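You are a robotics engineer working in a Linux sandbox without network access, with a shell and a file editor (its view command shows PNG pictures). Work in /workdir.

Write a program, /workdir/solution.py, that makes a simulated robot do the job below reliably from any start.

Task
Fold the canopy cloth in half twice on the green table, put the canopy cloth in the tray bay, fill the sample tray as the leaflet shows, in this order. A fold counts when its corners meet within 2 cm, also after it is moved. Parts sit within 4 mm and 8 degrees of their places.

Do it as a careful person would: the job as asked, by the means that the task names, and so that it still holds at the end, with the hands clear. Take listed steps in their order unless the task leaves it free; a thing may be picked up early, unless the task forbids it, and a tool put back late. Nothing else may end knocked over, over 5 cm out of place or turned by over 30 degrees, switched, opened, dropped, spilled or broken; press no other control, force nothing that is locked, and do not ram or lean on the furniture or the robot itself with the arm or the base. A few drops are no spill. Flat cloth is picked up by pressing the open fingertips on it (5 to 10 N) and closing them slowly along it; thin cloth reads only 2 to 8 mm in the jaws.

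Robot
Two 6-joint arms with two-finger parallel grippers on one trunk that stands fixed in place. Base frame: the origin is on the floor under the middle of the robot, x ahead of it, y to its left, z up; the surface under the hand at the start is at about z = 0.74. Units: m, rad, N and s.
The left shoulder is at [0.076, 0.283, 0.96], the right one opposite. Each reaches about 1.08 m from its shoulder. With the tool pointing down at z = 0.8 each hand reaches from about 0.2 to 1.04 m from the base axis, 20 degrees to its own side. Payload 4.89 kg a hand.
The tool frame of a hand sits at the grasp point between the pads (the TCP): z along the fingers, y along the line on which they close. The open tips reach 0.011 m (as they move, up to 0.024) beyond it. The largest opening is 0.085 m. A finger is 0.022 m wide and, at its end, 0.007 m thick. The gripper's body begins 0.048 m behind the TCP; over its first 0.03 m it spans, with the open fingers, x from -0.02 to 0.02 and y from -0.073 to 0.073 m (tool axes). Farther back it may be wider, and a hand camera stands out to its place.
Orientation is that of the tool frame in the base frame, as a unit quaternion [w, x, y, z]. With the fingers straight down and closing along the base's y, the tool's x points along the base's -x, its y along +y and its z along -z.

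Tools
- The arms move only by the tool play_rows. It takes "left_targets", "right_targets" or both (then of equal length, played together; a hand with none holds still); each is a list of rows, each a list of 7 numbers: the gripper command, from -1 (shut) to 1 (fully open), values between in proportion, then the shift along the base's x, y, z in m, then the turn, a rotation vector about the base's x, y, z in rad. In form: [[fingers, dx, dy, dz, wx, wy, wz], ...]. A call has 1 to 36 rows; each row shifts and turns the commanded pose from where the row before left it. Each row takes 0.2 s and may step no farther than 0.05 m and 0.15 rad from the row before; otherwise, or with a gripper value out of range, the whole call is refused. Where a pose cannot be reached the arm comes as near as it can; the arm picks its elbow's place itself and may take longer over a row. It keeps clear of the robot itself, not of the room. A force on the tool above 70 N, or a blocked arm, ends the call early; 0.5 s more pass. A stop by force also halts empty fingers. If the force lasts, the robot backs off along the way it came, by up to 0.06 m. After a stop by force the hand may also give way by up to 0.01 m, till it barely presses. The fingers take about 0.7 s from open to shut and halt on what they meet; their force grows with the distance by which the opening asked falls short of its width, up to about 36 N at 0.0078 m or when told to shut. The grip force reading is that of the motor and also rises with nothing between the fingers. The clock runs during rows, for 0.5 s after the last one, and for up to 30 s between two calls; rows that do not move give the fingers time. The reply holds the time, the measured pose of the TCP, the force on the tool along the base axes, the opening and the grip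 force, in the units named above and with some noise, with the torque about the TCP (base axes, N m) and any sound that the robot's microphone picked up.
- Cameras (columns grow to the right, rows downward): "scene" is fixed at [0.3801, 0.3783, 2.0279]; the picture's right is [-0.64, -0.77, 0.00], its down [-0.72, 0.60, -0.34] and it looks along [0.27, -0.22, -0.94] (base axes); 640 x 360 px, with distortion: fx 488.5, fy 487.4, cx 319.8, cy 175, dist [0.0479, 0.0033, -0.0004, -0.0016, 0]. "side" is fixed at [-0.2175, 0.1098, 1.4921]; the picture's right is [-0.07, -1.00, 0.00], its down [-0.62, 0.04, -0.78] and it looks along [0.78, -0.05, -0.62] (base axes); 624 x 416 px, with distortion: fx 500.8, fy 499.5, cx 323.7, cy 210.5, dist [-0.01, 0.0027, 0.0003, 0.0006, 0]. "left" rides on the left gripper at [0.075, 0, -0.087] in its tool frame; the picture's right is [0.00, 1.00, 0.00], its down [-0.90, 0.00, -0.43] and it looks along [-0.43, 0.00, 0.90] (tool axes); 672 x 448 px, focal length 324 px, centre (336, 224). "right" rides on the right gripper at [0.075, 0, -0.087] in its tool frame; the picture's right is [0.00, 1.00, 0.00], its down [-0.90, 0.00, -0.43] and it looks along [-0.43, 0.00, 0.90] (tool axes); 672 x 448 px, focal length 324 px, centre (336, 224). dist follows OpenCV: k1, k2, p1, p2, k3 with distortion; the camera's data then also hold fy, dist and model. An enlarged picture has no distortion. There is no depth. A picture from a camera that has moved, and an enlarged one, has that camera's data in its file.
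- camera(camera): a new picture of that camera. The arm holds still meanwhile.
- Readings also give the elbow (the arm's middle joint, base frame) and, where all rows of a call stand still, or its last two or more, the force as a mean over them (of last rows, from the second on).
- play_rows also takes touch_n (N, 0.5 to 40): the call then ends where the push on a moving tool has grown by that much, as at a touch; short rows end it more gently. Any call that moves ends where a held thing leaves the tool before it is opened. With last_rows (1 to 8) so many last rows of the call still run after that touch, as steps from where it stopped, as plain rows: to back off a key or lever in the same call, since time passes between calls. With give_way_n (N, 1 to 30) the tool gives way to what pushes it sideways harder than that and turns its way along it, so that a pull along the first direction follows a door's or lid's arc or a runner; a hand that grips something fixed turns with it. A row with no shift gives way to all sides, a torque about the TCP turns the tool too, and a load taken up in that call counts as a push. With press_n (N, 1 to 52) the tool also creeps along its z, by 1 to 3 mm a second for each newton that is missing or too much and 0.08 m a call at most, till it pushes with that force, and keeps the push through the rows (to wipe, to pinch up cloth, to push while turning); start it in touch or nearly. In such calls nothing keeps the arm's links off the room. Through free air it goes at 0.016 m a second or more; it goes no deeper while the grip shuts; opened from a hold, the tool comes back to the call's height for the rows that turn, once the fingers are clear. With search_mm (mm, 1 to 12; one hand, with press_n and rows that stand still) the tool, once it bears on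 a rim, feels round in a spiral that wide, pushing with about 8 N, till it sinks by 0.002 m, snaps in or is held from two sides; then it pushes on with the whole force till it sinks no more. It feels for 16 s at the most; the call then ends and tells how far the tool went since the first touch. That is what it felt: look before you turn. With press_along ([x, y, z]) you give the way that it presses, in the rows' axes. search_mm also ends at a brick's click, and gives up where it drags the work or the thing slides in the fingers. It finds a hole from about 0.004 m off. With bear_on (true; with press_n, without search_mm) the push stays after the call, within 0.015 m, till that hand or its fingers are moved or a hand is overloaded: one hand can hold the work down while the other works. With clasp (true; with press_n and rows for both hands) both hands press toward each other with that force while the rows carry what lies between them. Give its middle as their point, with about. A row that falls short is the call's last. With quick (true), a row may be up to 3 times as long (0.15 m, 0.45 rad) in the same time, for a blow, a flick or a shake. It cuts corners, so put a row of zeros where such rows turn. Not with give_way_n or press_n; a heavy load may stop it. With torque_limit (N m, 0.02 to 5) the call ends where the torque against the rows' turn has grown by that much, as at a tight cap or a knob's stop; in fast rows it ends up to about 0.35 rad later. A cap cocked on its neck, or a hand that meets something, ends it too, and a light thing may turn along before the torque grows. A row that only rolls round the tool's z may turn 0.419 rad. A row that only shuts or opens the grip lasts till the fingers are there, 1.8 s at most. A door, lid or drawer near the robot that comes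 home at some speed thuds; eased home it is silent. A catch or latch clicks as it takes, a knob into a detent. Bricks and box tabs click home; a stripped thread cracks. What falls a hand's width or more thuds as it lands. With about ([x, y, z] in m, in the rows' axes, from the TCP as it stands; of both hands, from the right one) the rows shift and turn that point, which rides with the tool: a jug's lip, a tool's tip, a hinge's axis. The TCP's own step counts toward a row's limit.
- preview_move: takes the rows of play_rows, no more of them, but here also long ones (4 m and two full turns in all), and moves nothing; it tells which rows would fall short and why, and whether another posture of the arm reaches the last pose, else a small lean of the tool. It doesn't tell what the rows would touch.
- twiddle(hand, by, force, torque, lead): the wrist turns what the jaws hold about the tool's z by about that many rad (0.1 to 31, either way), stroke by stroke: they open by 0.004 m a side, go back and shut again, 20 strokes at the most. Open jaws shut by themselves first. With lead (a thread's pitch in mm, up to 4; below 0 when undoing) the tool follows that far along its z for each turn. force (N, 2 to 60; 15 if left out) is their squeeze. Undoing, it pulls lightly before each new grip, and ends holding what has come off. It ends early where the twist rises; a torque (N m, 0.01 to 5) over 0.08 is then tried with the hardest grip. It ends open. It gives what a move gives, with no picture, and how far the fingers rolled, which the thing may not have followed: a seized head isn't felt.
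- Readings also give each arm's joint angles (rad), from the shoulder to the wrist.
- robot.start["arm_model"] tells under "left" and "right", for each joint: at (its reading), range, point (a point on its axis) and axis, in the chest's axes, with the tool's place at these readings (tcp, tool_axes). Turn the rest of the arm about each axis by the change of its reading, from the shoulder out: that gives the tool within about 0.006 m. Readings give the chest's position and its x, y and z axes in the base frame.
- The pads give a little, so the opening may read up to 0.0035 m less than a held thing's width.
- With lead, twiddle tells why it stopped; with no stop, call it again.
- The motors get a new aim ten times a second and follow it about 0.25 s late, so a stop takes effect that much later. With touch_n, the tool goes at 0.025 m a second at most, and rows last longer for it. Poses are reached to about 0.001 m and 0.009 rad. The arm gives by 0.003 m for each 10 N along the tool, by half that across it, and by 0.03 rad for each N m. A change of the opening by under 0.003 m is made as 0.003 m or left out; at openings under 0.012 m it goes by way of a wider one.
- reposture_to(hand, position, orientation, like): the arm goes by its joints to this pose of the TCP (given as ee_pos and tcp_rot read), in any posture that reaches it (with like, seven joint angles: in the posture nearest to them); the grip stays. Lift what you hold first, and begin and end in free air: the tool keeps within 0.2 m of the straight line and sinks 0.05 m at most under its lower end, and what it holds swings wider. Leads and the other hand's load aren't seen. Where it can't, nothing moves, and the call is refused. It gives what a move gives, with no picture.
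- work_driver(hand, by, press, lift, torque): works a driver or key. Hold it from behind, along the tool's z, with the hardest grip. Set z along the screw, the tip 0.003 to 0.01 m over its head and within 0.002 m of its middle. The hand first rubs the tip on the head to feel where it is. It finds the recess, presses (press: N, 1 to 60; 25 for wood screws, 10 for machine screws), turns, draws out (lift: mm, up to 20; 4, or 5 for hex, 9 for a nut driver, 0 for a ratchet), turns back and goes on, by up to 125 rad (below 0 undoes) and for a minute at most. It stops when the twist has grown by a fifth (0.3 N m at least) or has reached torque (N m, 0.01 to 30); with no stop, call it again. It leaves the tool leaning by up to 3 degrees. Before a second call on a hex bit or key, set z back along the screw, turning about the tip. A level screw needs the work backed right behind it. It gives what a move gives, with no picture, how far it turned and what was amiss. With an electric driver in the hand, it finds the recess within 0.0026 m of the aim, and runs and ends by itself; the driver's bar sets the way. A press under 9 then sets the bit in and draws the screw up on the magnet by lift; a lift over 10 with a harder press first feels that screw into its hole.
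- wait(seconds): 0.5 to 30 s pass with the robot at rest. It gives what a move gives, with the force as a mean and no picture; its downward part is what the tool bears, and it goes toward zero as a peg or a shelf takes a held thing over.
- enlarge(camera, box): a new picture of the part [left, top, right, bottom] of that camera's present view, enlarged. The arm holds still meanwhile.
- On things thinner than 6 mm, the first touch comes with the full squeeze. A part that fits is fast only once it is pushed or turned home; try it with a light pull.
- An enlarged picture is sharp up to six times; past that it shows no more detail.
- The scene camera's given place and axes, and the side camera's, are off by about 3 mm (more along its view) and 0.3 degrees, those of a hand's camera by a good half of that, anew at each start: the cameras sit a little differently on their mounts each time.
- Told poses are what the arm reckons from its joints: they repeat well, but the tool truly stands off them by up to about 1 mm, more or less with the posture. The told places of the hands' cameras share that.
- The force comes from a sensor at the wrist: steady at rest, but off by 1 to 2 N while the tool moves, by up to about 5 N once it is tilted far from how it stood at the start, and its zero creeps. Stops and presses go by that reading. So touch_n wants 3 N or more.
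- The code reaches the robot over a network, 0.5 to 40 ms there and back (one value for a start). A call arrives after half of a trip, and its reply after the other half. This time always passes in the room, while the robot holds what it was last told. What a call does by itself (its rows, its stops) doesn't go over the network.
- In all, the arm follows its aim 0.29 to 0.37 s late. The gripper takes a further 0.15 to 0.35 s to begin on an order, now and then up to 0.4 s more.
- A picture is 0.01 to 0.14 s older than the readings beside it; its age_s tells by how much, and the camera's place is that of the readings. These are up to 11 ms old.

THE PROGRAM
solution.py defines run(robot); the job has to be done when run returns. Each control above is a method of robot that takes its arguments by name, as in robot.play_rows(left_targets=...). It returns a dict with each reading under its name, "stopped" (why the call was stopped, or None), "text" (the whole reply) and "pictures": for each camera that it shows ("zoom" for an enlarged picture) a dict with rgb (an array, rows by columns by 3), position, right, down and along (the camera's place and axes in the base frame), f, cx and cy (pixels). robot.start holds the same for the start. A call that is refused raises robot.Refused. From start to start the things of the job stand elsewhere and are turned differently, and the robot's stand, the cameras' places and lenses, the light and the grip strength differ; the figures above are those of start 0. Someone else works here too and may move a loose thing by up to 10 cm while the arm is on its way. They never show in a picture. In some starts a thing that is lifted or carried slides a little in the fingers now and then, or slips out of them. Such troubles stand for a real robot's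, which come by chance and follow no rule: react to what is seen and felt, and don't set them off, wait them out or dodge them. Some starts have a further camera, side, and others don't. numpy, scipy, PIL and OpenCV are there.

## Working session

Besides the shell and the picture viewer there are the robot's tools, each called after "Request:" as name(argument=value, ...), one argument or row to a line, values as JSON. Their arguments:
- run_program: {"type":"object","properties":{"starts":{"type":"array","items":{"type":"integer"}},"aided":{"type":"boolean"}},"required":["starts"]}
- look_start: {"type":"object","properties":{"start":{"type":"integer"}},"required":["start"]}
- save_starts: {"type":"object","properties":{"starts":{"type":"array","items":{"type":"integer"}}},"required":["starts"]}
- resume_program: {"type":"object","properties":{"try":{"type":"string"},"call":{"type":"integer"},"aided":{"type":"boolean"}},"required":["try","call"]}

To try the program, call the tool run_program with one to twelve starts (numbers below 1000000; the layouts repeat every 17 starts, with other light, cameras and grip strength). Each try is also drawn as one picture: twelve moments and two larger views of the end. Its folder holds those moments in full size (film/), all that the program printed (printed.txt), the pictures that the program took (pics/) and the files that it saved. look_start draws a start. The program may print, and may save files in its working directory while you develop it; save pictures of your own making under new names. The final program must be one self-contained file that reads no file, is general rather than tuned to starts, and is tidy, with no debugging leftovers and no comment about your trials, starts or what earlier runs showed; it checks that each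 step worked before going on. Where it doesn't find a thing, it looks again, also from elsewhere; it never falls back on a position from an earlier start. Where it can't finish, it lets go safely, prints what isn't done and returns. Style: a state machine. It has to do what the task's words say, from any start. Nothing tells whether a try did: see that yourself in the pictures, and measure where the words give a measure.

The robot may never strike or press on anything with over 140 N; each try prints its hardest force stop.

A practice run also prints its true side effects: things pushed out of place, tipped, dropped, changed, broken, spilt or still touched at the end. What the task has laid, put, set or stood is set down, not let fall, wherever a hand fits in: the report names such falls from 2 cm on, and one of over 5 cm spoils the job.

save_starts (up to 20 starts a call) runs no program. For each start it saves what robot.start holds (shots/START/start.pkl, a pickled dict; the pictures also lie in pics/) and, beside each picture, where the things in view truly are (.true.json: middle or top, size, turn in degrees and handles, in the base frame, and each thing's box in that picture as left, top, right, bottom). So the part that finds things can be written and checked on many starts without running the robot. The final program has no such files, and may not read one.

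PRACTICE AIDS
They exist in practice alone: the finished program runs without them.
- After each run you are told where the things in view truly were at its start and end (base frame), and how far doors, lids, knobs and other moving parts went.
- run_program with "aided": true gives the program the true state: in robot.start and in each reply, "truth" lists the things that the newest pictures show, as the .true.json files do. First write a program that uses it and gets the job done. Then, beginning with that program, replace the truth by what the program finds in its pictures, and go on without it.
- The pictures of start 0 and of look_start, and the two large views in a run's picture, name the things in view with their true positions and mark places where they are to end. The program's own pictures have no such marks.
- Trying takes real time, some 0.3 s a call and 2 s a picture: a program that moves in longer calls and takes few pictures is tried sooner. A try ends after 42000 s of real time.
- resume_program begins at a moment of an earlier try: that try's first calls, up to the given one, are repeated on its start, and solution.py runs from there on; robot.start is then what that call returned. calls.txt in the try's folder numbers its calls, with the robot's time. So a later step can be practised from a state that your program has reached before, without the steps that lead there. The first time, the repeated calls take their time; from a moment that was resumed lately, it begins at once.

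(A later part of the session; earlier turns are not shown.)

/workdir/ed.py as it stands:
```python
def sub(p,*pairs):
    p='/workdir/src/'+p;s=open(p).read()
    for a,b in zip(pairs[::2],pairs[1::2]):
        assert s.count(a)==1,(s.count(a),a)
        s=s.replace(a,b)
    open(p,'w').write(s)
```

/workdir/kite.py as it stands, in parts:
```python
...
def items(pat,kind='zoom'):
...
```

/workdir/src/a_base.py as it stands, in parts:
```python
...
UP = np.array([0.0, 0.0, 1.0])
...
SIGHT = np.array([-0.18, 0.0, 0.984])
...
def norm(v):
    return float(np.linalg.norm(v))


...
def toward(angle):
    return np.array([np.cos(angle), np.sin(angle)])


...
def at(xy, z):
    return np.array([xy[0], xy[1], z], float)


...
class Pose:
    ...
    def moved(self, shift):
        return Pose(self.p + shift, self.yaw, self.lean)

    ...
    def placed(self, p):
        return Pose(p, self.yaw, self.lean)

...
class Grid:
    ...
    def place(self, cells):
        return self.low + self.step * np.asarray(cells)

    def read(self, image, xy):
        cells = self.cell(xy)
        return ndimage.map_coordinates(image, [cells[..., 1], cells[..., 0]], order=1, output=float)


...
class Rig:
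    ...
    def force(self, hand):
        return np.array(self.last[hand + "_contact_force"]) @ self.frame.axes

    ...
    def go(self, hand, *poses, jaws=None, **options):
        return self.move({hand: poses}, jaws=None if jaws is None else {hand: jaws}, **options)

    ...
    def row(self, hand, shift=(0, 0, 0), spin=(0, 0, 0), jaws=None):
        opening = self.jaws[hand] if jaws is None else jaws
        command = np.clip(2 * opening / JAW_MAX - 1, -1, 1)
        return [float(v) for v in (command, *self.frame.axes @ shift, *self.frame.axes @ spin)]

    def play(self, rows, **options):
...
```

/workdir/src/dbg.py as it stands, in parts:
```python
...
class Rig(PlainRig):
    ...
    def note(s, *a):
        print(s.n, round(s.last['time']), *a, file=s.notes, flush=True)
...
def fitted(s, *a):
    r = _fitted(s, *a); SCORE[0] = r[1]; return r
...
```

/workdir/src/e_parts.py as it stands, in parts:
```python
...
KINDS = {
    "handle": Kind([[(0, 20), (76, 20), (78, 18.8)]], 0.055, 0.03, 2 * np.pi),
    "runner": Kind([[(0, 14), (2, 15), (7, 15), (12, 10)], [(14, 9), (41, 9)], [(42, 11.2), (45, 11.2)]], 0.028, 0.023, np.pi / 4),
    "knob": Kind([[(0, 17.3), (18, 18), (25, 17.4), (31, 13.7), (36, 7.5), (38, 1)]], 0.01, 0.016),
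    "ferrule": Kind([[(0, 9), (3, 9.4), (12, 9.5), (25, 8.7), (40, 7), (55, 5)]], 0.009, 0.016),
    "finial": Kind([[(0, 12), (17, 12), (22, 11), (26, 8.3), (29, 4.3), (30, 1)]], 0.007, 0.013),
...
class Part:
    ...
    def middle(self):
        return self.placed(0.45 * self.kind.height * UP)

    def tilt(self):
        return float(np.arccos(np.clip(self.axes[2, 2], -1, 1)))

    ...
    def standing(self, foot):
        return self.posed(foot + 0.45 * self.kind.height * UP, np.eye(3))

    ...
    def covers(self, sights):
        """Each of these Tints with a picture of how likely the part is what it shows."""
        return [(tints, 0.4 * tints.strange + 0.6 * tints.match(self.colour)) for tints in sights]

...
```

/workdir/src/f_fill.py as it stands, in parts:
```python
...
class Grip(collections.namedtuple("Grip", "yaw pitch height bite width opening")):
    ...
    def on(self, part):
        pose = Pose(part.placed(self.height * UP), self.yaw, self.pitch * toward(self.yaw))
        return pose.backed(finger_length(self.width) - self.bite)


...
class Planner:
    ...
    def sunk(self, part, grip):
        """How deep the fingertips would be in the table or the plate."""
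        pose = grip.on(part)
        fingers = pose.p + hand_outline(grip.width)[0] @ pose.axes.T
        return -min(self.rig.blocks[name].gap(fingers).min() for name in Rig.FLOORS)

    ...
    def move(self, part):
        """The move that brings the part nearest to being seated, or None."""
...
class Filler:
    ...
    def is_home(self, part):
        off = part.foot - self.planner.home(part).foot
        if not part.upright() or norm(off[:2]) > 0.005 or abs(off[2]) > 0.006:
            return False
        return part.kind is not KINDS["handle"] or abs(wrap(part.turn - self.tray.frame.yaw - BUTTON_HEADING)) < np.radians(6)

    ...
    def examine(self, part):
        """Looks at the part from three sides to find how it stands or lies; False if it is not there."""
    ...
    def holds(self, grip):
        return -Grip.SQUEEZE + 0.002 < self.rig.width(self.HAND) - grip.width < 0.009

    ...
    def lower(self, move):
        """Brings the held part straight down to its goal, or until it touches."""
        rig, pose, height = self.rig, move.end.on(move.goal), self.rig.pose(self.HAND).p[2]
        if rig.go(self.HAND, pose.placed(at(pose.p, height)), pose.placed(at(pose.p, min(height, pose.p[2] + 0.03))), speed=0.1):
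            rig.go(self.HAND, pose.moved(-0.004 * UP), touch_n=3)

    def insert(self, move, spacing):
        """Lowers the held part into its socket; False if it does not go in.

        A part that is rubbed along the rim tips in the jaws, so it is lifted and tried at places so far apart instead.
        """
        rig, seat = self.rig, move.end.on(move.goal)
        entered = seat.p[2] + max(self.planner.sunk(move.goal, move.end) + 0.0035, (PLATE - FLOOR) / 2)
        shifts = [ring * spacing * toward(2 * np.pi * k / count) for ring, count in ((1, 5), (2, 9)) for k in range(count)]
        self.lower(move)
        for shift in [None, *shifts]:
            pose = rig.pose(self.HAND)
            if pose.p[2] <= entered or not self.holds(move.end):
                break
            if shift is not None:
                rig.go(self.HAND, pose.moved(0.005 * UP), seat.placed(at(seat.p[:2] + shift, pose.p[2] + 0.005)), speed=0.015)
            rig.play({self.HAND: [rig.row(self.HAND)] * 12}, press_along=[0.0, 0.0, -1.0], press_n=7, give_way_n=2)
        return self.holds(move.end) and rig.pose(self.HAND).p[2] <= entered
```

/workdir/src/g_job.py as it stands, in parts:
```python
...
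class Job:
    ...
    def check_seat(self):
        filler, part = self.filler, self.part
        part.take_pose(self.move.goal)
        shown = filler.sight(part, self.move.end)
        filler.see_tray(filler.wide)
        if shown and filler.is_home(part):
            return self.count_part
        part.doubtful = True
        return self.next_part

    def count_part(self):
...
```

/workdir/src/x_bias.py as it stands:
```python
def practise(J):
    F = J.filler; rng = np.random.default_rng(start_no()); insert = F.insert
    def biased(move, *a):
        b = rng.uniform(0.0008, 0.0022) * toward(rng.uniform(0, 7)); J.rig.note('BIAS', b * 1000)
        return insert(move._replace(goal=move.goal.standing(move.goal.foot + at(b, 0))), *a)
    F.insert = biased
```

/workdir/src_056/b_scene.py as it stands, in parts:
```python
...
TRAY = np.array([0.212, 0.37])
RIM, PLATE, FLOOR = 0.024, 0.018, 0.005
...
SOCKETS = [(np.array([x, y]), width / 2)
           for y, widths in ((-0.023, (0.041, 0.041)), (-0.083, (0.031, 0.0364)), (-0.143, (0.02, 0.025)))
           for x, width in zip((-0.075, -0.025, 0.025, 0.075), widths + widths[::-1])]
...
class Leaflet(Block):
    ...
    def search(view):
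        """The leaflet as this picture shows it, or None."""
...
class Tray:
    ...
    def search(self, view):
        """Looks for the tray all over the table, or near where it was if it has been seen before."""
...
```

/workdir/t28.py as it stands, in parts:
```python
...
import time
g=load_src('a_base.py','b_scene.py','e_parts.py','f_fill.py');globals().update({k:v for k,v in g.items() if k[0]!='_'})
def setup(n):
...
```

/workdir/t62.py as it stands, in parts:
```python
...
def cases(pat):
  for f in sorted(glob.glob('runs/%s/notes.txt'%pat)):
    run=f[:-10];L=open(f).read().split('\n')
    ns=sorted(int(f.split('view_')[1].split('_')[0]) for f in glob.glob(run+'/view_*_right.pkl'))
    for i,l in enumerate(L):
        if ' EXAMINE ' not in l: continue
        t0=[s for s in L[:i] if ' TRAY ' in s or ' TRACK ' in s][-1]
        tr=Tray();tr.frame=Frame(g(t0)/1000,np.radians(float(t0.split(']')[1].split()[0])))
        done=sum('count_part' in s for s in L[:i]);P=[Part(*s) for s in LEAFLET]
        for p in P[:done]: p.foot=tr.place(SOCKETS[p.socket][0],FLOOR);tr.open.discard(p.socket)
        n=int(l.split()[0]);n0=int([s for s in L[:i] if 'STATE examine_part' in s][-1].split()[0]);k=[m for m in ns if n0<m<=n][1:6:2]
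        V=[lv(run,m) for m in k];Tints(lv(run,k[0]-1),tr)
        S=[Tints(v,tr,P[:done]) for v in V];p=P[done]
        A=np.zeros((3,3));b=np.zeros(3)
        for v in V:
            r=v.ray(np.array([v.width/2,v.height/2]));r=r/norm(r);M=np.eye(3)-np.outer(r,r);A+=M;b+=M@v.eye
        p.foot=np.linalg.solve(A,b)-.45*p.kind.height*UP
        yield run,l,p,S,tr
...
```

Request:
run_program(
  starts=[0,2,5,13],
  aided=true,
)

```text
start 0: the program ran to its end; ended at 405 s after 291 calls; force stops 0; side effects: none; picture: runs/057_start0/film.png
truly, at the start (base frame, m): canopy cloth middle [0.931, 0.224, 0.753], its own corners [[0.91, 0.359, 0.752], [0.917, 0.258, 0.741], [0.978, 0.168, 0.741], [1.018, 0.222, 0.75]], 32% lying open; green table top [0.919, 0.156, 0.74], turned -135.0 degrees; tray bay top [0.742, 0.015, 0.745], turned -135.0 degrees; red sample handle middle [0.691, -0.185, 0.779], turned -102.0 degrees; black sample handle middle [0.507, -0.157, 0.779], turned 111.0 degrees; blue sample handle middle [0.427, -0.041, 0.779], turned 53.0 degrees; yellow sample handle middle [0.56, -0.097, 0.779], turned -43.0 degrees; black sample runner middle [0.375, 0.048, 0.762], turned 74.0 degrees; white sample runner middle [0.483, 0.016, 0.762], turned 166.0 degrees; brown sample knob middle [0.313, -0.018, 0.759], turned 105.0 degrees; pink sample knob middle [0.65, -0.121, 0.759], turned -32.0 degrees; brown sample ferrule middle [0.441, 0.044, 0.767], turned 25.0 degrees; gold sample ferrule middle [0.764, -0.296, 0.767], turned -16.0 degrees; silver sample finial middle [0.507, -0.034, 0.755], turned 59.0 degrees; teal sample finial middle [0.649, -0.273, 0.755], turned 65.0 degrees; sample tray middle [0.677, 0.08, 0.752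], turned -135.0 degrees
truly, at the end (base frame, m): canopy cloth middle [0.931, 0.224, 0.753], its own corners [[0.91, 0.359, 0.752], [0.917, 0.258, 0.741], [0.978, 0.168, 0.741], [1.018, 0.222, 0.75]], 32% lying open; green table top [0.919, 0.156, 0.74], turned -135.0 degrees; tray bay top [0.743, 0.016, 0.745], turned -135.0 degrees; red sample handle middle [0.716, 0.151, 0.784], turned 134.0 degrees; black sample handle middle [0.679, 0.114, 0.784], turned 136.0 degrees; blue sample handle middle [0.643, 0.08, 0.784], turned 136.0 degrees; yellow sample handle middle [0.609, 0.044, 0.784], turned 135.0 degrees; black sample runner middle [0.674, 0.191, 0.767], turned 42.0 degrees; white sample runner middle [0.567, 0.085, 0.767], turned -177.0 degrees; brown sample knob middle [0.638, 0.155, 0.764], turned 99.0 degrees; pink sample knob middle [0.604, 0.121, 0.764], turned 6.0 degrees; brown sample ferrule middle [0.632, 0.235, 0.772], turned -109.0 degrees; gold sample ferrule middle [0.525, 0.129, 0.772], turned 24.0 degrees; silver sample finial middle [0.596, 0.199, 0.76], turned 118.0 degrees; teal sample finial middle [0.56, 0.165, 0.76], turned 102.0 degrees; sample tray middle [0.678, 0.081, 0.752], turned -135.0 degrees

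survey .pS|.pS|.pS|.pS|.pS|.pS|.p!? survey EpS|.pS|.pS|.pS|.pS|.pS| finish
Stopped, as None. Not done: fold the cloth in half twice; put the cloth in the tray bay.

start 2: the program ran to its end; ended at 672 s after 428 calls; force stops 0; side effects: none; picture: runs/057_start2/film.png
truly, at the start (base frame, m): canopy cloth middle [0.812, 0.187, 0.758], its own corners [[0.752, 0.297, 0.741], [0.803, 0.202, 0.741], [0.852, 0.159, 0.744], [0.78, 0.227, 0.777]], 22% lying open; green table top [0.94, 0.11, 0.74], turned -90.0 degrees; tray bay top [0.914, -0.115, 0.745], turned -90.0 degrees; red sample handle middle [0.966, -0.292, 0.779], turned 33.0 degrees; black sample handle middle [1.07, -0.321, 0.779], turned 177.0 degrees; blue sample handle middle [0.992, -0.394, 0.779], turned 81.0 degrees; yellow sample handle middle [0.712, -0.413, 0.779], turned 16.0 degrees; black sample runner middle [0.806, -0.362, 0.762], turned 131.0 degrees; white sample runner middle [0.638, -0.364, 0.762], turned -137.0 degrees; brown sample knob middle [0.685, -0.294, 0.759], turned -52.0 degrees; pink sample knob middle [0.755, -0.285, 0.759], turned 39.0 degrees; brown sample ferrule middle [0.883, -0.44, 0.767], turned 124.0 degrees; gold sample ferrule middle [0.872, -0.396, 0.767], turned -61.0 degrees; silver sample finial middle [0.906, -0.305, 0.755], turned 160.0 degrees; teal sample finial middle [0.809, -0.267, 0.755], turned 100.0 degrees; sample tray middle [0.822, -0.115, 0.752], turned -90.0 degrees
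truly, at the end (base frame, m): canopy cloth middle [0.812, 0.187, 0.758], its own corners [[0.752, 0.297, 0.741], [0.803, 0.202, 0.741], [0.852, 0.159, 0.744], [0.78, 0.227, 0.777]], 22% lying open; green table top [0.94, 0.11, 0.74], turned -90.0 degrees; tray bay top [0.912, -0.117, 0.745], turned -90.0 degrees; red sample handle middle [0.798, -0.041, 0.784], turned -180.0 degrees; black sample handle middle [0.798, -0.093, 0.784], turned 180.0 degrees; blue sample handle middle [0.797, -0.143, 0.784], turned 179.0 degrees; yellow sample handle middle [0.796, -0.193, 0.784], turned 180.0 degrees; black sample runner middle [0.738, -0.041, 0.767], turned 179.0 degrees; white sample runner middle [0.738, -0.192, 0.767], turned -91.0 degrees; brown sample knob middle [0.738, -0.091, 0.764], turned -13.0 degrees; pink sample knob middle [0.737, -0.142, 0.764], turned 68.0 degrees; brown sample ferrule middle [0.679, -0.041, 0.772], turned 147.0 degrees; gold sample ferrule middle [0.684, -0.179, 0.764], turned -4.0 degrees; silver sample finial middle [0.679, -0.092, 0.76], turned -147.0 degrees; teal sample finial middle [0.678, -0.141, 0.76], turned 110.0 degrees

survey .pS|.pA.pS|.pS|.pS|.pS|.pS|.pS|.pS|.pSEpAEpS|.pSEpAEpS|.pS|.pS| finish
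Stopped, as None. Not done: fold the cloth in half twice; put the cloth in the tray bay.

start 5: the program ran to its end; ended at 877 s after 561 calls; force stops 0; side effects: none; picture: runs/057_start5/film.png
truly, at the start (base frame, m): canopy cloth middle [0.959, 0.318, 0.757], its own corners [[0.966, 0.44, 0.755], [0.948, 0.347, 0.74], [0.988, 0.199, 0.741], [1.022, 0.279, 0.741]], 25% lying open; green table top [0.919, 0.226, 0.74], turned -135.0 degrees; tray bay top [0.742, 0.086, 0.745], turned -135.0 degrees; red sample handle middle [0.66, -0.118, 0.779], turned -19.0 degrees; black sample handle middle [0.615, -0.228, 0.779], turned -118.0 degrees; blue sample handle middle [0.512, -0.061, 0.779], turned 170.0 degrees; yellow sample handle middle [0.813, -0.202, 0.779], turned 166.0 degrees; black sample runner middle [0.685, -0.054, 0.762], turned -63.0 degrees; white sample runner middle [0.337, 0.037, 0.762], turned 76.0 degrees; brown sample knob middle [0.436, 0.164, 0.759], turned 157.0 degrees; pink sample knob middle [0.475, 0.019, 0.759], turned -177.0 degrees; brown sample ferrule middle [0.77, -0.122, 0.767], turned 119.0 degrees; gold sample ferrule middle [0.62, -0.052, 0.767], turned 113.0 degrees; silver sample finial middle [0.557, 0.025, 0.755], turned -83.0 degrees; teal sample finial middle [0.543, 0.08, 0.755], turned -37.0 degrees; sample tray middle [0.677, 0.151, 0.752], turned -135.0 degrees
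truly, at the end (base frame, m): canopy cloth middle [0.959, 0.318, 0.757], its own corners [[0.966, 0.44, 0.755], [0.948, 0.347, 0.74], [0.988, 0.199, 0.741], [1.022, 0.279, 0.741]], 25% lying open; green table top [0.919, 0.226, 0.74], turned -135.0 degrees; tray bay top [0.743, 0.087, 0.745], turned -136.0 degrees; red sample handle middle [0.716, 0.223, 0.784], turned 132.0 degrees; black sample handle middle [0.682, 0.188, 0.784], turned 134.0 degrees; blue sample handle middle [0.645, 0.154, 0.784], turned 133.0 degrees; yellow sample handle middle [0.609, 0.117, 0.784], turned 134.0 degrees; black sample runner middle [0.675, 0.265, 0.767], turned -91.0 degrees; white sample runner middle [0.569, 0.16, 0.767], turned 46.0 degrees; brown sample knob middle [0.64, 0.23, 0.764], turned 179.0 degrees; pink sample knob middle [0.603, 0.196, 0.764], turned -160.0 degrees; brown sample ferrule middle [0.635, 0.308, 0.772], turned 164.0 degrees; gold sample ferrule middle [0.527, 0.203, 0.772], turned 15.0 degrees; silver sample finial middle [0.6, 0.273, 0.76], turned -117.0 degrees; teal sample finial middle [0.562, 0.239, 0.76], turned -24.0 degrees

survey .p!? survey Ep!? survey EpAEpAEpS|.pS|.pS|.pS|.pS|.pS|.pS|.pS|.pS|.pSA survey EpA survey EpSEpAEpAEpS|.pS|.pS| finish
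Stopped, as None. Not done: fold the cloth in half twice; put the cloth in the tray bay.

start 13: the program ran to its end; ended at 758 s after 479 calls; force stops 0; side effects: none; picture: runs/057_start13/film.png
truly, at the start (base frame, m): canopy cloth middle [0.786, 0.164, 0.755], its own corners [[0.693, 0.246, 0.75], [0.749, 0.184, 0.741], [0.86, 0.074, 0.741], [0.874, 0.23, 0.741]], 30% lying open; green table top [0.94, 0.11, 0.74], turned -90.0 degrees; tray bay top [0.914, -0.115, 0.745], turned -90.0 degrees; red sample handle middle [1.101, -0.28, 0.779], turned 7.0 degrees; black sample handle middle [0.761, -0.376, 0.779], turned -84.0 degrees; blue sample handle middle [0.839, -0.284, 0.779], turned -156.0 degrees; yellow sample handle middle [0.946, -0.316, 0.779], turned 156.0 degrees; black sample runner middle [0.92, -0.416, 0.762], turned 129.0 degrees; white sample runner middle [0.64, -0.269, 0.762], turned 38.0 degrees; brown sample knob middle [0.647, -0.419, 0.759], turned 22.0 degrees; pink sample knob middle [1.031, -0.316, 0.759], turned 139.0 degrees; brown sample ferrule middle [0.866, -0.45, 0.767], turned -27.0 degrees; gold sample ferrule middle [0.767, -0.454, 0.767], turned 173.0 degrees; silver sample finial middle [0.703, -0.287, 0.755], turned 145.0 degrees; teal sample finial middle [0.848, -0.367, 0.755], turned 15.0 degrees; sample tray middle [0.822, -0.115, 0.752], turned -90.0 degrees
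truly, at the end (base frame, m): canopy cloth middle [0.786, 0.164, 0.755], its own corners [[0.693, 0.246, 0.75], [0.749, 0.184, 0.741], [0.86, 0.074, 0.741], [0.874, 0.23, 0.741]], 30% lying open; green table top [0.94, 0.11, 0.74], turned -90.0 degrees; tray bay top [0.915, -0.115, 0.745], turned -90.0 degrees; red sample handle middle [0.8, -0.04, 0.784], turned -180.0 degrees; black sample handle middle [0.799, -0.091, 0.784], turned -179.0 degrees; blue sample handle middle [0.799, -0.14, 0.784], turned 179.0 degrees; yellow sample handle middle [0.8, -0.191, 0.784], turned -179.0 degrees; black sample runner middle [0.741, -0.04, 0.767], turned 138.0 degrees; white sample runner middle [0.742, -0.189, 0.767], turned 44.0 degrees; brown sample knob middle [0.74, -0.092, 0.764], turned 25.0 degrees; pink sample knob middle [0.739, -0.139, 0.764], turned 117.0 degrees; brown sample ferrule middle [0.681, -0.04, 0.772], turned -54.0 degrees; gold sample ferrule middle [0.681, -0.191, 0.772], turned 176.0 degrees; silver sample finial middle [0.681, -0.09, 0.76], turned 153.0 degrees; teal sample finial middle [0.681, -0.14, 0.76], turned 28.0 degrees

survey .pA.pSA.pS|.pS|.pS|.p!? survey EpS|.pSA.? survey EpS|.pS|.pS|.pS|.pS|.pSEpAEpS|EpS|.pS| finish
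Stopped, as None. Not done: fold the cloth in half twice; put the cloth in the tray bay.
```

```bash
cd /workdir; cat > t60.py <<'EOF'
import glob,re,sys,numpy as np,collections
g=lambda t:np.array([float(x) for x in re.search(r'\[(.*?)\]',t).group(1).split()])
for f in sorted(glob.glob('runs/%s/notes.txt'%sys.argv[1])):
    L=open(f).read().split('\n')
    for i,l in enumerate(L):
        if ' HELD ' in l:
            j=i+1
            while j<len(L) and ' INSERT ' not in L[j]: j+=1
            seg=L[i:j+1];sg=[s for s in L[j:] if ' SIGHT ' in s][0]
            if any('press_n' in s for s in seg) or 'False' in sg:
                t0=[s for s in L[:i] if ' TRAY ' in s][-1]; t1=[s for s in L[j:] if ' TRAY ' in s][0]
                print(f.split('start')[1][:-10],l.split()[0],' '.join(l.split()[3:5]),g(L[i-1]).round(1) if 'BIAS' in L[i-1] else '','|',' '.join('%d'%g(s)[2] for s in seg if ' r [' in s and '_n' in s),'|',L[j].split(' ',5)[5],'tray',(g(t1)-g(t0))[:2].round(1),' '.join(sg.split()[5:7]))
EOF
python t60.py '057*'
```

```text
0 43 red handle [-0.5  1.6] | 71 60 | True [0.9 0.2 0.4] tray [-0.7 -0.3] True 0.80
0 98 yellow handle [ 0.6 -1.5] | 70 61 | True [0.1 0.5 0.9] tray [-0.2 -0.5] True 0.80
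0 203 pink knob [0.6 1.7] | 27 18 | True [ 0.3 -0.7  2.6] tray [0.  0.4] True 0.90
0 222 brown ferrule [-1.6 -1.2] | 26 26 26 18 | True [1.4 1.3 4.3] tray [-0.6 -0.3] True 0.65
0 281 teal finial [-0.3 -1.7] | 22 18 | True [-0.2  0.5  6.3] tray [-0.4 -0.7] True 0.86
13 54 red handle [ 1.9 -0.6] | 72 72 72 72 72 71 72 71 72 71 71 71 71 71 71 72 | False [ 1.7 -2.5 11.7] tray [ 0.  -0.1] True 0.64
13 102 red handle [-0.5  1.9] | 71 61 | True [-0.3  0.1  0.6] tray [-0.2  0.2] True 0.78
13 210 black runner [ 1.  -0.7] | 45 45 45 45 44 44 44 45 45 44 43 42 43 43 43 44 | False [ 1.9 -1.2 10.8] tray [-0.4 -0.9] False 0.07
13 298 white runner [-1.9  0.5] | 43 32 | True [ 0.5  0.  -0.6] tray [-0.5 -0.2] True 0.71
13 317 brown knob [1.  1.1] | 26 18 | True [ 0.3 -0.2  2.7] tray [0.3 0.2] True 0.70
13 354 brown ferrule [ 0.8 -0.9] | 25 18 | True [0.  0.3 4.1] tray [ 0.1 -0.6] True 0.62
13 373 gold ferrule [-1.8 -1.3] | 25 20 | True [2.3 0.6 5.6] tray [2.9 1.3] False 0.24
13 418 gold ferrule [1.4 1.1] | 24 18 | True [-0.4 -0.5  4.1] tray [2.7 0.9] True 0.60
13 461 teal finial [1.5 1.6] | 23 23 23 23 23 18 | True [-1.3 -1.3  6. ] tray [-0.4 -0.2] True 0.88
2 43 red handle [-0.6  1. ] | 72 61 | True [-0.5  0.4  0.8] tray [0.  0.4] True 0.85
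2 76 black handle [1.6 1.2] | 71 60 | True [-0.5  0.4  0.2] tray [1. 0.] True 0.50
2 188 pink knob [-0.4 -1.3] | 25 17 | True [ 0.1 -0.   1.9] tray [-0.3 -0.3] True 0.88
2 207 brown ferrule [ 0.1 -2.1] | 26 25 25 25 25 25 25 25 24 18 | True [-1.3  1.3  4.2] tray [-0.1  0.3] True 0.50
2 268 brown ferrule [0.3 1.3] | 26 26 18 | True [ 0.6 -0.4  3.6] tray [-0.1  0. ] True 0.65
2 289 gold ferrule [-1.2 -0.5] | 25 24 21 | True [ 2.4 -0.2  7.4] tray [3.1 1. ] True 0.22
2 336 gold ferrule [ 1.3 -1.5] | 26 26 26 26 25 25 25 25 25 25 24 22 20 | True [-3.9 -0.4  5.7] tray [3.5 0.1] True 0.38
2 377 silver finial [1.2 0.2] | 24 17 | True [-0.2 -0.1  5.3] tray [0.5 0.1] True 0.43
2 396 teal finial [ 0.2 -1.4] | 35 34 34 34 33 34 33 34 33 32 31 30 17 | True [-0.8 -0.2  5.3] tray [-0.2 -1. ] True 0.86
5 146 red handle [ 1.6 -1.1] | 73 61 | True [-0.7  0.7  0.4] tray [ 0.3 -0.3] True 0.78
5 246 white runner [-0.1  1.7] | 44 33 | True [ 0.1 -0.6 -0.1] tray [ 0.2 -0.2] True 0.77
5 301 brown ferrule [-1.3 -0.4] | 25 25 19 | True [ 1.1 -0.2  4.8] tray [-0.3 -0.1] True 0.69
5 391 gold ferrule [1.6 0.7] | 25 25 25 25 24 22 22 23 24 23 19 | True [-2.5  2.7  5.3] tray [2.5 3.2] True 0.47
5 475 gold ferrule [-0.5  1.5] | 24 18 | True [ 0.3 -0.1  3.7] tray [3.2 1.2] True 0.63
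5 494 silver finial [1.8 0.9] | 24 24 24 23 23 23 23 23 23 23 23 18 | True [-1.9  1.2  6.2] tray [0.4 0.1] True 0.26
5 533 teal finial [ 1.7 -0.3] | 24 24 24 24 23 23 24 23 24 23 18 | True [-1.1  1.8  5.6] tray [0.3 0. ] True 0.88
```

```bash
cd /workdir; python - <<'EOF'
from ed import sub
sub('f_fill.py','''    def insert(self, move, spacing):
        """Lowers the held part into its socket; False if it does not go in.

        A part that is rubbed along the rim tips in the jaws, so it is lifted and tried at places so far apart instead.
        """
        rig, seat = self.rig, move.end.on(move.goal)
        entered = seat.p[2] + max(self.planner.sunk(move.goal, move.end) + 0.0035, (PLATE - FLOOR) / 2)
        shifts = [ring * spacing * toward(2 * np.pi * k / count) for ring, count in ((1, 5), (2, 9)) for k in range(count)]
        self.lower(move)
        for shift in [None, *shifts]:
            pose = rig.pose(self.HAND)
            if pose.p[2] <= entered or not self.holds(move.end):
                break
            if shift is not None:
                rig.go(self.HAND, pose.moved(0.005 * UP), seat.placed(at(seat.p[:2] + shift, pose.p[2] + 0.005)), speed=0.015)
            rig.play({self.HAND: [rig.row(self.HAND)] * 12}, press_along=[0.0, 0.0, -1.0], press_n=7, give_way_n=2)
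        return self.holds(move.end) and rig.pose(self.HAND).p[2] <= entered
''','''    def _dab(self, pose):
        """Lifts the held part and brings it down to a little under this pose; True if nothing bears it there."""
        rig = self.rig
        rig.go(self.HAND, rig.pose(self.HAND).moved(0.006 * UP), speed=0.03)
        unloaded = rig.force(self.HAND)[2]
        rig.go(self.HAND, pose.moved(0.004 * UP), pose.moved(-0.0015 * UP), speed=0.01)
        return rig.force(self.HAND)[2] < unloaded + 1.5

    def insert(self, move, spacing):
        """Lowers the held part into its socket; False if it does not go in.

        A part that is rubbed along the rim tips in the jaws, so the socket is sought by dabs so far apart instead.
        """
        rig, seat = self.rig, move.end.on(move.goal)
        entered = seat.p[2] + max(self.planner.sunk(move.goal, move.end) + 0.0035, (PLATE - FLOOR) / 2)
        places = (seat.p[:2] + ring * spacing * toward(4 * np.pi * k / count) for ring, count in ((1, 5), (2, 11)) for k in range(count))
        self.lower(move)
        while self.holds(move.end) and rig.pose(self.HAND).p[2] > entered:
            rig.play({self.HAND: [rig.row(self.HAND)] * 12}, press_along=[0.0, 0.0, -1.0], press_n=7, give_way_n=2)
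            height = rig.pose(self.HAND).p[2]
            if height > entered and not any(self._dab(seat.placed(at(place, height))) for place in places):
                return False
        return self.holds(move.end)
''')
sub('g_job.py','''        if shown and filler.is_home(part):
            return self.count_part
        part.doubtful = True
        return self.next_part
''','''        may_lean_unseen = part.kind in (KINDS["runner"], KINDS["ferrule"])
        return self.count_part if shown and filler.is_home(part) and not may_lean_unseen else self.examine_part
''')
EOF
cat >> src/x_bias.py <<'EOF'
    count = J.count_part
    def count_part():
        if J.before != 'examine_part':
            q = copy.copy(J.part); k = F.parts.index(J.part); F.parts[k] = q; ok = F.examine(q); J.rig.note('HOME?', q.name, ok and F.is_home(q)); F.parts[k] = J.part
        return count()
    J.count_part = count_part
EOF
./build.sh a_base.py b_scene.py c_sheet.py d_cloth.py e_parts.py f_fill.py g_job.py dbg.py x_parts.py x_bias.py
```

```text
(no output)
```

Request:
run_program(
  starts=[2,5,13,6],
  aided=true,
)

```text
start 2: the program ran to its end; ended at 683 s after 446 calls; force stops 0; side effects: none; picture: runs/058_start2/film.png
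truly, at the start (base frame, m): canopy cloth middle [0.812, 0.187, 0.758], its own corners [[0.752, 0.297, 0.741], [0.803, 0.202, 0.741], [0.852, 0.159, 0.744], [0.78, 0.227, 0.777]], 22% lying open; green table top [0.94, 0.11, 0.74], turned -90.0 degrees; tray bay top [0.914, -0.115, 0.745], turned -90.0 degrees; red sample handle middle [0.966, -0.292, 0.779], turned 33.0 degrees; black sample handle middle [1.07, -0.321, 0.779], turned 177.0 degrees; blue sample handle middle [0.992, -0.394, 0.779], turned 81.0 degrees; yellow sample handle middle [0.712, -0.413, 0.779], turned 16.0 degrees; black sample runner middle [0.806, -0.362, 0.762], turned 131.0 degrees; white sample runner middle [0.638, -0.364, 0.762], turned -137.0 degrees; brown sample knob middle [0.685, -0.294, 0.759], turned -52.0 degrees; pink sample knob middle [0.755, -0.285, 0.759], turned 39.0 degrees; brown sample ferrule middle [0.883, -0.44, 0.767], turned 124.0 degrees; gold sample ferrule middle [0.872, -0.396, 0.767], turned -61.0 degrees; silver sample finial middle [0.906, -0.305, 0.755], turned 160.0 degrees; teal sample finial middle [0.809, -0.267, 0.755], turned 100.0 degrees; sample tray middle [0.822, -0.115, 0.752], turned -90.0 degrees
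truly, at the end (base frame, m): canopy cloth middle [0.812, 0.187, 0.758], its own corners [[0.752, 0.297, 0.741], [0.803, 0.202, 0.741], [0.852, 0.159, 0.744], [0.78, 0.227, 0.777]], 22% lying open; green table top [0.94, 0.11, 0.74], turned -90.0 degrees; tray bay top [0.915, -0.116, 0.745], turned -90.0 degrees; red sample handle middle [0.8, -0.042, 0.784], turned -180.0 degrees; black sample handle middle [0.799, -0.092, 0.784], turned 180.0 degrees; blue sample handle middle [0.799, -0.142, 0.784], turned 180.0 degrees; yellow sample handle middle [0.8, -0.192, 0.784], turned 180.0 degrees; black sample runner middle [0.74, -0.041, 0.767], turned -177.0 degrees; white sample runner middle [0.741, -0.192, 0.767], turned -88.0 degrees; brown sample knob middle [0.739, -0.092, 0.764], turned -34.0 degrees; pink sample knob middle [0.742, -0.142, 0.764], turned 37.0 degrees; brown sample ferrule middle [0.68, -0.042, 0.772], turned 105.0 degrees; gold sample ferrule middle [0.68, -0.191, 0.772], turned -78.0 degrees; silver sample finial middle [0.68, -0.091, 0.76], turned 173.0 degrees; teal sample finial middle [0.681, -0.142, 0.76], turned 112.0 degrees

survey .pS|.pA.pS|.pS|.pS|.pSE|.pSE|.pS|.pS|.pSE|.pSE|.pS|.pS| finish
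Stopped, as None. Not done: fold the cloth in half twice; put the cloth in the tray bay.

start 5: the program ran to its end; ended at 1072 s after 687 calls; force stops 0; side effects: none; picture: runs/058_start5/film.png
truly, at the start (base frame, m): canopy cloth middle [0.959, 0.318, 0.757], its own corners [[0.966, 0.44, 0.755], [0.948, 0.347, 0.74], [0.988, 0.199, 0.741], [1.022, 0.279, 0.741]], 25% lying open; green table top [0.919, 0.226, 0.74], turned -135.0 degrees; tray bay top [0.742, 0.086, 0.745], turned -135.0 degrees; red sample handle middle [0.66, -0.118, 0.779], turned -19.0 degrees; black sample handle middle [0.615, -0.228, 0.779], turned -118.0 degrees; blue sample handle middle [0.512, -0.061, 0.779], turned 170.0 degrees; yellow sample handle middle [0.813, -0.202, 0.779], turned 166.0 degrees; black sample runner middle [0.685, -0.054, 0.762], turned -63.0 degrees; white sample runner middle [0.337, 0.037, 0.762], turned 76.0 degrees; brown sample knob middle [0.436, 0.164, 0.759], turned 157.0 degrees; pink sample knob middle [0.475, 0.019, 0.759], turned -177.0 degrees; brown sample ferrule middle [0.77, -0.122, 0.767], turned 119.0 degrees; gold sample ferrule middle [0.62, -0.052, 0.767], turned 113.0 degrees; silver sample finial middle [0.557, 0.025, 0.755], turned -83.0 degrees; teal sample finial middle [0.543, 0.08, 0.755], turned -37.0 degrees; sample tray middle [0.677, 0.151, 0.752], turned -135.0 degrees
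truly, at the end (base frame, m): canopy cloth middle [0.959, 0.318, 0.757], its own corners [[0.966, 0.44, 0.755], [0.948, 0.347, 0.74], [0.988, 0.199, 0.741], [1.022, 0.279, 0.741]], 25% lying open; green table top [0.919, 0.226, 0.74], turned -135.0 degrees; tray bay top [0.74, 0.085, 0.745], turned -135.0 degrees; red sample handle middle [0.71, 0.219, 0.784], turned 134.0 degrees; black sample handle middle [0.675, 0.183, 0.784], turned 136.0 degrees; blue sample handle middle [0.641, 0.147, 0.784], turned 137.0 degrees; yellow sample handle middle [0.605, 0.111, 0.784], turned 135.0 degrees; black sample runner middle [0.669, 0.26, 0.767], turned -36.0 degrees; white sample runner middle [0.564, 0.154, 0.767], turned 44.0 degrees; brown sample knob middle [0.633, 0.224, 0.764], turned 153.0 degrees; pink sample knob middle [0.6, 0.19, 0.764], turned -150.0 degrees; brown sample ferrule middle [0.627, 0.302, 0.772], turned 104.0 degrees; gold sample ferrule middle [0.52, 0.196, 0.772], turned 35.0 degrees; silver sample finial middle [0.591, 0.267, 0.76], turned -55.0 degrees; teal sample finial middle [0.556, 0.231, 0.76], turned -39.0 degrees

survey .pS|.pS|.pS|.pS|.pSE|.pSA.pSE|.pS|.pS|.pSEpAEpAEpSE|.pSEpAEpAEpSEpAEpAEpSE|.pS|.pS| finish
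Stopped, as None. Not done: fold the cloth in half twice; put the cloth in the tray bay.

start 13: the program ran to its end; ended at 698 s after 461 calls; force stops 0; side effects: none; picture: runs/058_start13/film.png
truly, at the start (base frame, m): canopy cloth middle [0.786, 0.164, 0.755], its own corners [[0.693, 0.246, 0.75], [0.749, 0.184, 0.741], [0.86, 0.074, 0.741], [0.874, 0.23, 0.741]], 30% lying open; green table top [0.94, 0.11, 0.74], turned -90.0 degrees; tray bay top [0.914, -0.115, 0.745], turned -90.0 degrees; red sample handle middle [1.101, -0.28, 0.779], turned 7.0 degrees; black sample handle middle [0.761, -0.376, 0.779], turned -84.0 degrees; blue sample handle middle [0.839, -0.284, 0.779], turned -156.0 degrees; yellow sample handle middle [0.946, -0.316, 0.779], turned 156.0 degrees; black sample runner middle [0.92, -0.416, 0.762], turned 129.0 degrees; white sample runner middle [0.64, -0.269, 0.762], turned 38.0 degrees; brown sample knob middle [0.647, -0.419, 0.759], turned 22.0 degrees; pink sample knob middle [1.031, -0.316, 0.759], turned 139.0 degrees; brown sample ferrule middle [0.866, -0.45, 0.767], turned -27.0 degrees; gold sample ferrule middle [0.767, -0.454, 0.767], turned 173.0 degrees; silver sample finial middle [0.703, -0.287, 0.755], turned 145.0 degrees; teal sample finial middle [0.848, -0.367, 0.755], turned 15.0 degrees; sample tray middle [0.822, -0.115, 0.752], turned -90.0 degrees
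truly, at the end (base frame, m): canopy cloth middle [0.786, 0.164, 0.755], its own corners [[0.693, 0.246, 0.75], [0.749, 0.184, 0.741], [0.86, 0.074, 0.741], [0.874, 0.23, 0.741]], 30% lying open; green table top [0.94, 0.11, 0.74], turned -90.0 degrees; tray bay top [0.913, -0.115, 0.745], turned -90.0 degrees; red sample handle middle [0.798, -0.04, 0.784], turned 179.0 degrees; black sample handle middle [0.798, -0.091, 0.784], turned -179.0 degrees; blue sample handle middle [0.798, -0.141, 0.784], turned -179.0 degrees; yellow sample handle middle [0.797, -0.191, 0.784], turned 180.0 degrees; black sample runner middle [0.74, -0.04, 0.767], turned -173.0 degrees; white sample runner middle [0.738, -0.19, 0.767], turned 88.0 degrees; brown sample knob middle [0.74, -0.091, 0.764], turned 53.0 degrees; pink sample knob middle [0.739, -0.141, 0.764], turned 116.0 degrees; brown sample ferrule middle [0.68, -0.04, 0.772], turned -36.0 degrees; gold sample ferrule middle [0.678, -0.19, 0.772], turned 108.0 degrees; silver sample finial middle [0.678, -0.089, 0.76], turned 160.0 degrees; teal sample finial middle [0.68, -0.14, 0.76], turned 31.0 degrees

survey .pA.pS|.pS|.pS|.pS|.pSE|.pSE|.pS|.pS|.pSE|.pSEpAEpSE|.pS|.pS| finish
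Stopped, as None. Not done: fold the cloth in half twice; put the cloth in the tray bay.

start 6: the program ran to its end; ended at 733 s after 482 calls; force stops 0; side effects: none; picture: runs/058_start6/film.png
truly, at the start (base frame, m): canopy cloth middle [0.784, 0.128, 0.756], its own corners [[0.689, 0.23, 0.755], [0.759, 0.154, 0.741], [0.863, 0.104, 0.741], [0.861, 0.183, 0.741]], 30% lying open; green table top [0.94, 0.06, 0.74], turned -90.0 degrees; tray bay top [0.914, -0.165, 0.745], turned -90.0 degrees; red sample handle middle [0.823, -0.316, 0.779], turned 77.0 degrees; black sample handle middle [0.977, -0.372, 0.779], turned 117.0 degrees; blue sample handle middle [1.109, -0.384, 0.779], turned 71.0 degrees; yellow sample handle middle [0.832, -0.481, 0.779], turned 143.0 degrees; black sample runner middle [0.872, -0.379, 0.762], turned -173.0 degrees; white sample runner middle [0.627, -0.341, 0.762], turned 176.0 degrees; brown sample knob middle [0.725, -0.351, 0.759], turned 71.0 degrees; pink sample knob middle [1.009, -0.44, 0.759], turned 51.0 degrees; brown sample ferrule middle [0.643, -0.446, 0.767], turned 158.0 degrees; gold sample ferrule middle [0.763, -0.453, 0.767], turned -124.0 degrees; silver sample finial middle [0.788, -0.394, 0.755], turned 73.0 degrees; teal sample finial middle [1.04, -0.327, 0.755], turned -17.0 degrees
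truly, at the end (base frame, m): canopy cloth middle [0.784, 0.128, 0.756], its own corners [[0.689, 0.23, 0.755], [0.759, 0.154, 0.741], [0.863, 0.104, 0.741], [0.861, 0.183, 0.741]], 30% lying open; green table top [0.94, 0.06, 0.74], turned -90.0 degrees; tray bay top [0.915, -0.164, 0.745], turned -90.0 degrees; red sample handle middle [0.8, -0.088, 0.784], turned -175.0 degrees; black sample handle middle [0.8, -0.138, 0.784], turned 180.0 degrees; blue sample handle middle [0.799, -0.188, 0.784], turned 180.0 degrees; yellow sample handle middle [0.8, -0.239, 0.784], turned 180.0 degrees; black sample runner middle [0.742, -0.09, 0.767], turned -132.0 degrees; white sample runner middle [0.742, -0.24, 0.767], turned -134.0 degrees; brown sample knob middle [0.741, -0.138, 0.764], turned 90.0 degrees; pink sample knob middle [0.742, -0.189, 0.764], turned 50.0 degrees; brown sample ferrule middle [0.681, -0.089, 0.772], turned 152.0 degrees; gold sample ferrule middle [0.681, -0.239, 0.772], turned -145.0 degrees; silver sample finial middle [0.681, -0.139, 0.76], turned 110.0 degrees; teal sample finial middle [0.681, -0.188, 0.76], turned -43.0 degrees

survey .pSE|.pS|.pA.pS|.pS|.pSE|.pSE|.pS|.pS|.pSE|.pSA.pSE|.pS|.pA.pS| finish
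Stopped, as None. Not done: fold the cloth in half twice; put the cloth in the tray bay.
```

```bash
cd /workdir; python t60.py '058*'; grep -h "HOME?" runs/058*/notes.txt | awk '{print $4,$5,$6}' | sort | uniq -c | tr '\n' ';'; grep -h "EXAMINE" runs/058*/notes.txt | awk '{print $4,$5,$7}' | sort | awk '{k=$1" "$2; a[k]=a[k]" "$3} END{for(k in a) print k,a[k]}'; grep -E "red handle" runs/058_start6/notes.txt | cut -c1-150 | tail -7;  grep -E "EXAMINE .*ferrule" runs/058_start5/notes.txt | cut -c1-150
```

```text
13 54 red handle [ 1.9 -0.6] | 72 72 60 | True [-1.1  1.2  0.1] tray [ 0.2 -0.6] True 0.76
13 174 black runner [1.7 1.2] | 45 45 33 | True [-2.7  0.3  0.2] tray [-0.4  0. ] True 0.53
13 331 gold ferrule [-1.8 -0.7] | 25 20 | True [2.  0.5 6.3] tray [3.3 1.3] True 0.25
13 403 silver finial [-1.8 -1.3] | 24 18 | True [0.9 0.6 6.1] tray [-0.1 -0.7] True 0.41
13 431 teal finial [1.4 1.1] | 24 24 18 | True [-1.4 -0.2  5.8] tray [-0.6 -0.4] True 0.87
2 43 red handle [-0.6  1. ] | 73 73 61 | True [ 0.1 -1.4  0.7] tray [ 0.2 -0.2] True 0.84
2 106 black handle [1.6 1.2] | 72 71 60 | True [-2.2 -0.3 -0.1] tray [ 0.1 -0.2] True 0.50
2 156 blue handle [ 0.6 -1.5] | 72 61 | True [ 0.3 -0.2  0.5] tray [ 1.1 -0.2] True 0.81
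2 187 yellow handle [1.  0.4] | 70 60 | True [ 0.4 -0.  -0.4] tray [ 0.3 -0.1] True 0.78
2 243 white runner [0.8 1.4] | 45 45 33 | True [ 0.5 -1.   0.1] tray [0.6 0. ] True 0.74
2 360 gold ferrule [0.3 1.3] | 25 17 | True [-0.1  0.2  3.5] tray [1.7 1.6] True 0.64
2 388 silver finial [-1.2 -0.5] | 23 18 | True [-0.1 -0.   5.5] tray [-0.1  0. ] True 0.43
2 416 teal finial [ 1.3 -1.5] | 24 24 17 | True [-1.1  0.5  5.4] tray [-0.7 -0.4] True 0.85
5 40 red handle [ 1.6 -1.1] | 71 60 | True [-0.4  0.1 -0.1] tray [ 1.4 -0.9] True 0.84
5 71 black handle [-0.6  1.4] | 70 60 | True [-0.4  0.2 -0. ] tray [0.1 0.1] True 0.53
5 132 yellow handle [1.3 0.4] | 77 76 65 | True [-1.2  0.9  4.6] tray [-0.2  0.3] True 0.79
5 165 black runner [0.7 0.6] | 44 33 | True [-0.2 -0.4 -0.5] tray [ 0.1 -0.5] True 0.52
5 193 white runner [-0.1  1.7] | 44 44 | False [ 0.9 -1.6 11.2] tray [-0.3  0. ] True 0.64
5 245 white runner [1.2 0.7] | 45 45 34 | True [-2.3 -1.9  0.6] tray [0.2 0. ] True 0.76
5 358 brown ferrule [1.6 0.7] | 25 22 | True [-1.3 -0.   7.6] tray [-0.6 -0.1] True 0.55
5 424 brown ferrule [-0.5  1.5] | 25 19 | True [-0.5 -0.2  4.7] tray [-0.5  0. ] True 0.73
5 452 gold ferrule [1.8 0.9] | 24 18 | True [-2.1 -0.5  4.3] tray [1.6 1.2] True 0.28
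5 518 gold ferrule [ 1.7 -0.3] | 25 23 20 | True [-3.   0.5  6.3] tray [2.5 0.8] True 0.33
5 613 gold ferrule [ 1.1 -0. ] | 26 18 | True [-0.5  0.4  3.9] tray [4.2 1. ] True 0.64
5 668 teal finial [1.8 0. ] | 23 18 | True [-0.1 -0.3  5.7] tray [ 1.  -0.7] True 0.90
6 70 black handle [-1.1  0.7] | 71 60 | True [-0.5 -0.2 -0.7] tray [-0.7  0.4] True 0.51
6 112 blue handle [-0.6 -2.1] | 69 59 | True [ 0.1  0.2 -0.6] tray [-0.2 -0.1] True 0.86
6 140 yellow handle [-1.2  1.3] | 71 71 63 | True [ 0.5 -1.   3.4] tray [ 0.1 -0.2] True 0.72
6 182 black runner [1.1 1.3] | 45 45 33 | True [-0.1 -1.6  0.3] tray [ 0.1 -0.4] True 0.56
6 314 brown ferrule [0.1 0.9] | 25 18 | True [-0.2  0.3  4.4] tray [0.  0.7] True 0.61
6 342 gold ferrule [-2.   0.2] | 25 24 | False [ 0.4 -1.6 10.5] tray [-0.5  0. ] True 0.56
6 394 gold ferrule [1.1 1.3] | 25 18 | True [-0.1 -0.2  4.3] tray [0.7 1.7] True 0.64
6 463 teal finial [-1.5 -1.1] | 23 18 | True [ 0.1 -0.1  6.2] tray [-0.6 -0.1] True 0.86
      4 black handle True;      4 blue handle True;      4 brown knob False;      3 pink knob False;      1 pink knob True;      3 red handle True;      4 silver finial False;      4 teal finial True;      4 yellow handle True;gold ferrule  0.60 0.61 0.61 0.76 0.76 0.76 0.76 0.76 0.77 0.77 0.78 0.78
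silver finial  0.29 0.33 0.34 0.44
brown knob  0.68 0.69 0.69 0.72
red handle  0.65 0.67 0.69 0.72
yellow handle  0.66 0.69 0.74 0.75
white runner  0.61 0.83 0.87 0.88
pink knob  0.75 0.79 0.81 0.88
black handle  0.61 0.61 0.61 0.65
blue handle  0.63 0.67 0.68 0.76
black runner  0.54 0.58 0.59 0.63
brown ferrule  0.62 0.72 0.76 0.80 0.81 0.82 0.83
teal finial  0.86 0.89 0.90 0.90
33 50 SIGHT red handle True 0.70 [ 2.4  0.2 -0. ] turn-1 [ 378. -116.    0.]
33 50 PLAN red handle 0.1s [6.545 0.    0.067 0.012 0.04  0.05 ] [2.09 0.  ] seat tilt0
37 56 PICK red handle True w40.1
40 60 HELD red handle [-0.1  2.6  0.8] turn-110
42 64 INSERT red handle True [-0.   0.3  0.8]
48 69 SIGHT red handle True 0.74 [ 0.5  2.4 -0. ] turn0 [ 149. -137.    5.]
57 83 EXAMINE red handle True 0.67 [ 0.9  1.6 -0. ] turn-1 [ 150. -138.    5.] [0. 0. 1.]
376 558 EXAMINE brown ferrule True 0.83 [ 0.8 -0.4 -0. ] tilt69/71 [ 157. -260.   17.] [-0.935 -0.001  0.354]
397 599 EXAMINE brown ferrule True 0.72 [ 0.9 -0.1  0.8] tilt94/94 [ 419. -220.   10.] [ 0.891 -0.449 -0.072]
417 636 EXAMINE brown ferrule True 0.62 [ 0.1 -0.3  0.5] [ 441. -231.    0.] [0. 0. 1.]
442 674 EXAMINE brown ferrule True 0.81 [ 0.1 -0.4  0.5] [ 146. -259.    5.] [0. 0. 1.]
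470 714 EXAMINE gold ferrule True 0.76 [0.9 0.3 1.1] tilt94/94 [ 305. -258.   27.] [-0.996  0.004 -0.086]
491 754 EXAMINE gold ferrule True 0.77 [ 0.8 -0.2  1. ] tilt94/94 [ 418. -220.   10.] [ 0.884 -0.462 -0.072]
511 792 EXAMINE gold ferrule True 0.61 [-0.  -0.1  0.5] [ 440. -231.    0.] [0. 0. 1.]
565 870 EXAMINE gold ferrule True 0.76 [ 0.4 -0.4  0.9] tilt94/94 [ 305. -259.   27.] [-0.997  0.007 -0.083]
586 910 EXAMINE gold ferrule True 0.76 [0.5 0.  1.1] tilt93/94 [ 418. -220.   10.] [ 0.895 -0.441 -0.062]
606 948 EXAMINE gold ferrule True 0.60 [ 1.  -0.2  0.5] [ 439. -231.    0.] [0. 0. 1.]
631 985 EXAMINE gold ferrule True 0.78 [ 0.8 -0.4  0.5] [ 298. -260.    5.] [0. 0. 1.]
```

```bash
cd /workdir; cat > t65.py <<'EOF'
from t62 import *
out=collections.defaultdict(list)
for pat in ('058*','057*','056_start93[24]'):
  for run,l,p,S,tr in cases(pat):
    h=p.standing(tr.place(SOCKETS[p.socket][0],FLOOR))
    if norm((h.foot-p.middle())[:2])>.03: continue
    s0=h.fitted(p.covers(S),(0.004,0.003),p.SLIDING)[1];sc=p.examine(S,tr)
    m=re.search(r'tilt(\d+)/(\d+)',l);t=int(m.group(2)) if m else 0
    out[p.name].append('%.2f/%.2f%s'%(s0,sc,'(T%d)'%t if t>3 else '*' if '056' in run else ''))
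for k,v in out.items(): print(k,*v)
EOF
python t65.py
```

```text
Traceback (most recent call last):
  File "/workdir/t65.py", line 4, in <module>
    for run,l,p,S,tr in cases(pat):
                        ~~~~~^^^^^
  File "/workdir/t62.py", line 18, in cases
    n=int(l.split()[0]);n0=int([s for s in L[:i] if 'STATE examine_part' in s][-1].split()[0]);k=[m for m in ns if n0<m<=n][1:6:2]
                               ~~~~~~~~~~~~~~~~~~~~~~~~~~~~~~~~~~~~~~~~~~~~~~~^^^^
IndexError: list index out of range
```

```bash
cd /workdir; sed -i "s/if 'STATE examine_part' in s\]/if 'STATE ' in s]/; s/done=sum('count_part' in s for s in L\[:i\]);P=\[Part(\*s) for s in LEAFLET\]/P=[Part(*s) for s in LEAFLET];done=[p.name for p in P].index(' '.join(l.split()[3:5]))/" t62.py; python t65.py
```

```text
red handle 0.65/0.65 0.69/0.69 0.73/0.73 0.67/0.67
black handle 0.56/0.65 0.58/0.62 0.60/0.60 0.59/0.61
blue handle 0.59/0.76 0.68/0.68 0.64/0.64 0.67/0.67
yellow handle 0.66/0.66 0.74/0.74 0.75/0.75 0.69/0.69
black runner 0.35/0.59 0.43/0.58 0.57/0.62 0.43/0.57 0.13/0.68* 0.27/0.61*
white runner 0.49/0.88 0.55/0.86 0.61/0.61 0.57/0.84
brown knob 0.40/0.69 0.41/0.70 0.47/0.71 0.40/0.67
pink knob 0.37/0.87 0.43/0.77 0.47/0.83 0.39/0.81
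brown ferrule 0.79/0.82 0.71/0.77 0.21/0.83(T71) 0.66/0.81 0.71/0.80 0.20/0.74(T71)
gold ferrule 0.20/0.78(T71) 0.75/0.75 0.74/0.77 0.24/0.76(T94) 0.24/0.76(T94) 0.66/0.78 0.75/0.76 0.21/0.79(T71) 0.18/0.75(T71) 0.21/0.77(T94)
silver finial 0.31/0.38 0.27/0.33 0.28/0.32 0.25/0.28
teal finial 0.54/0.90 0.61/0.87 0.81/0.90 0.62/0.89
```

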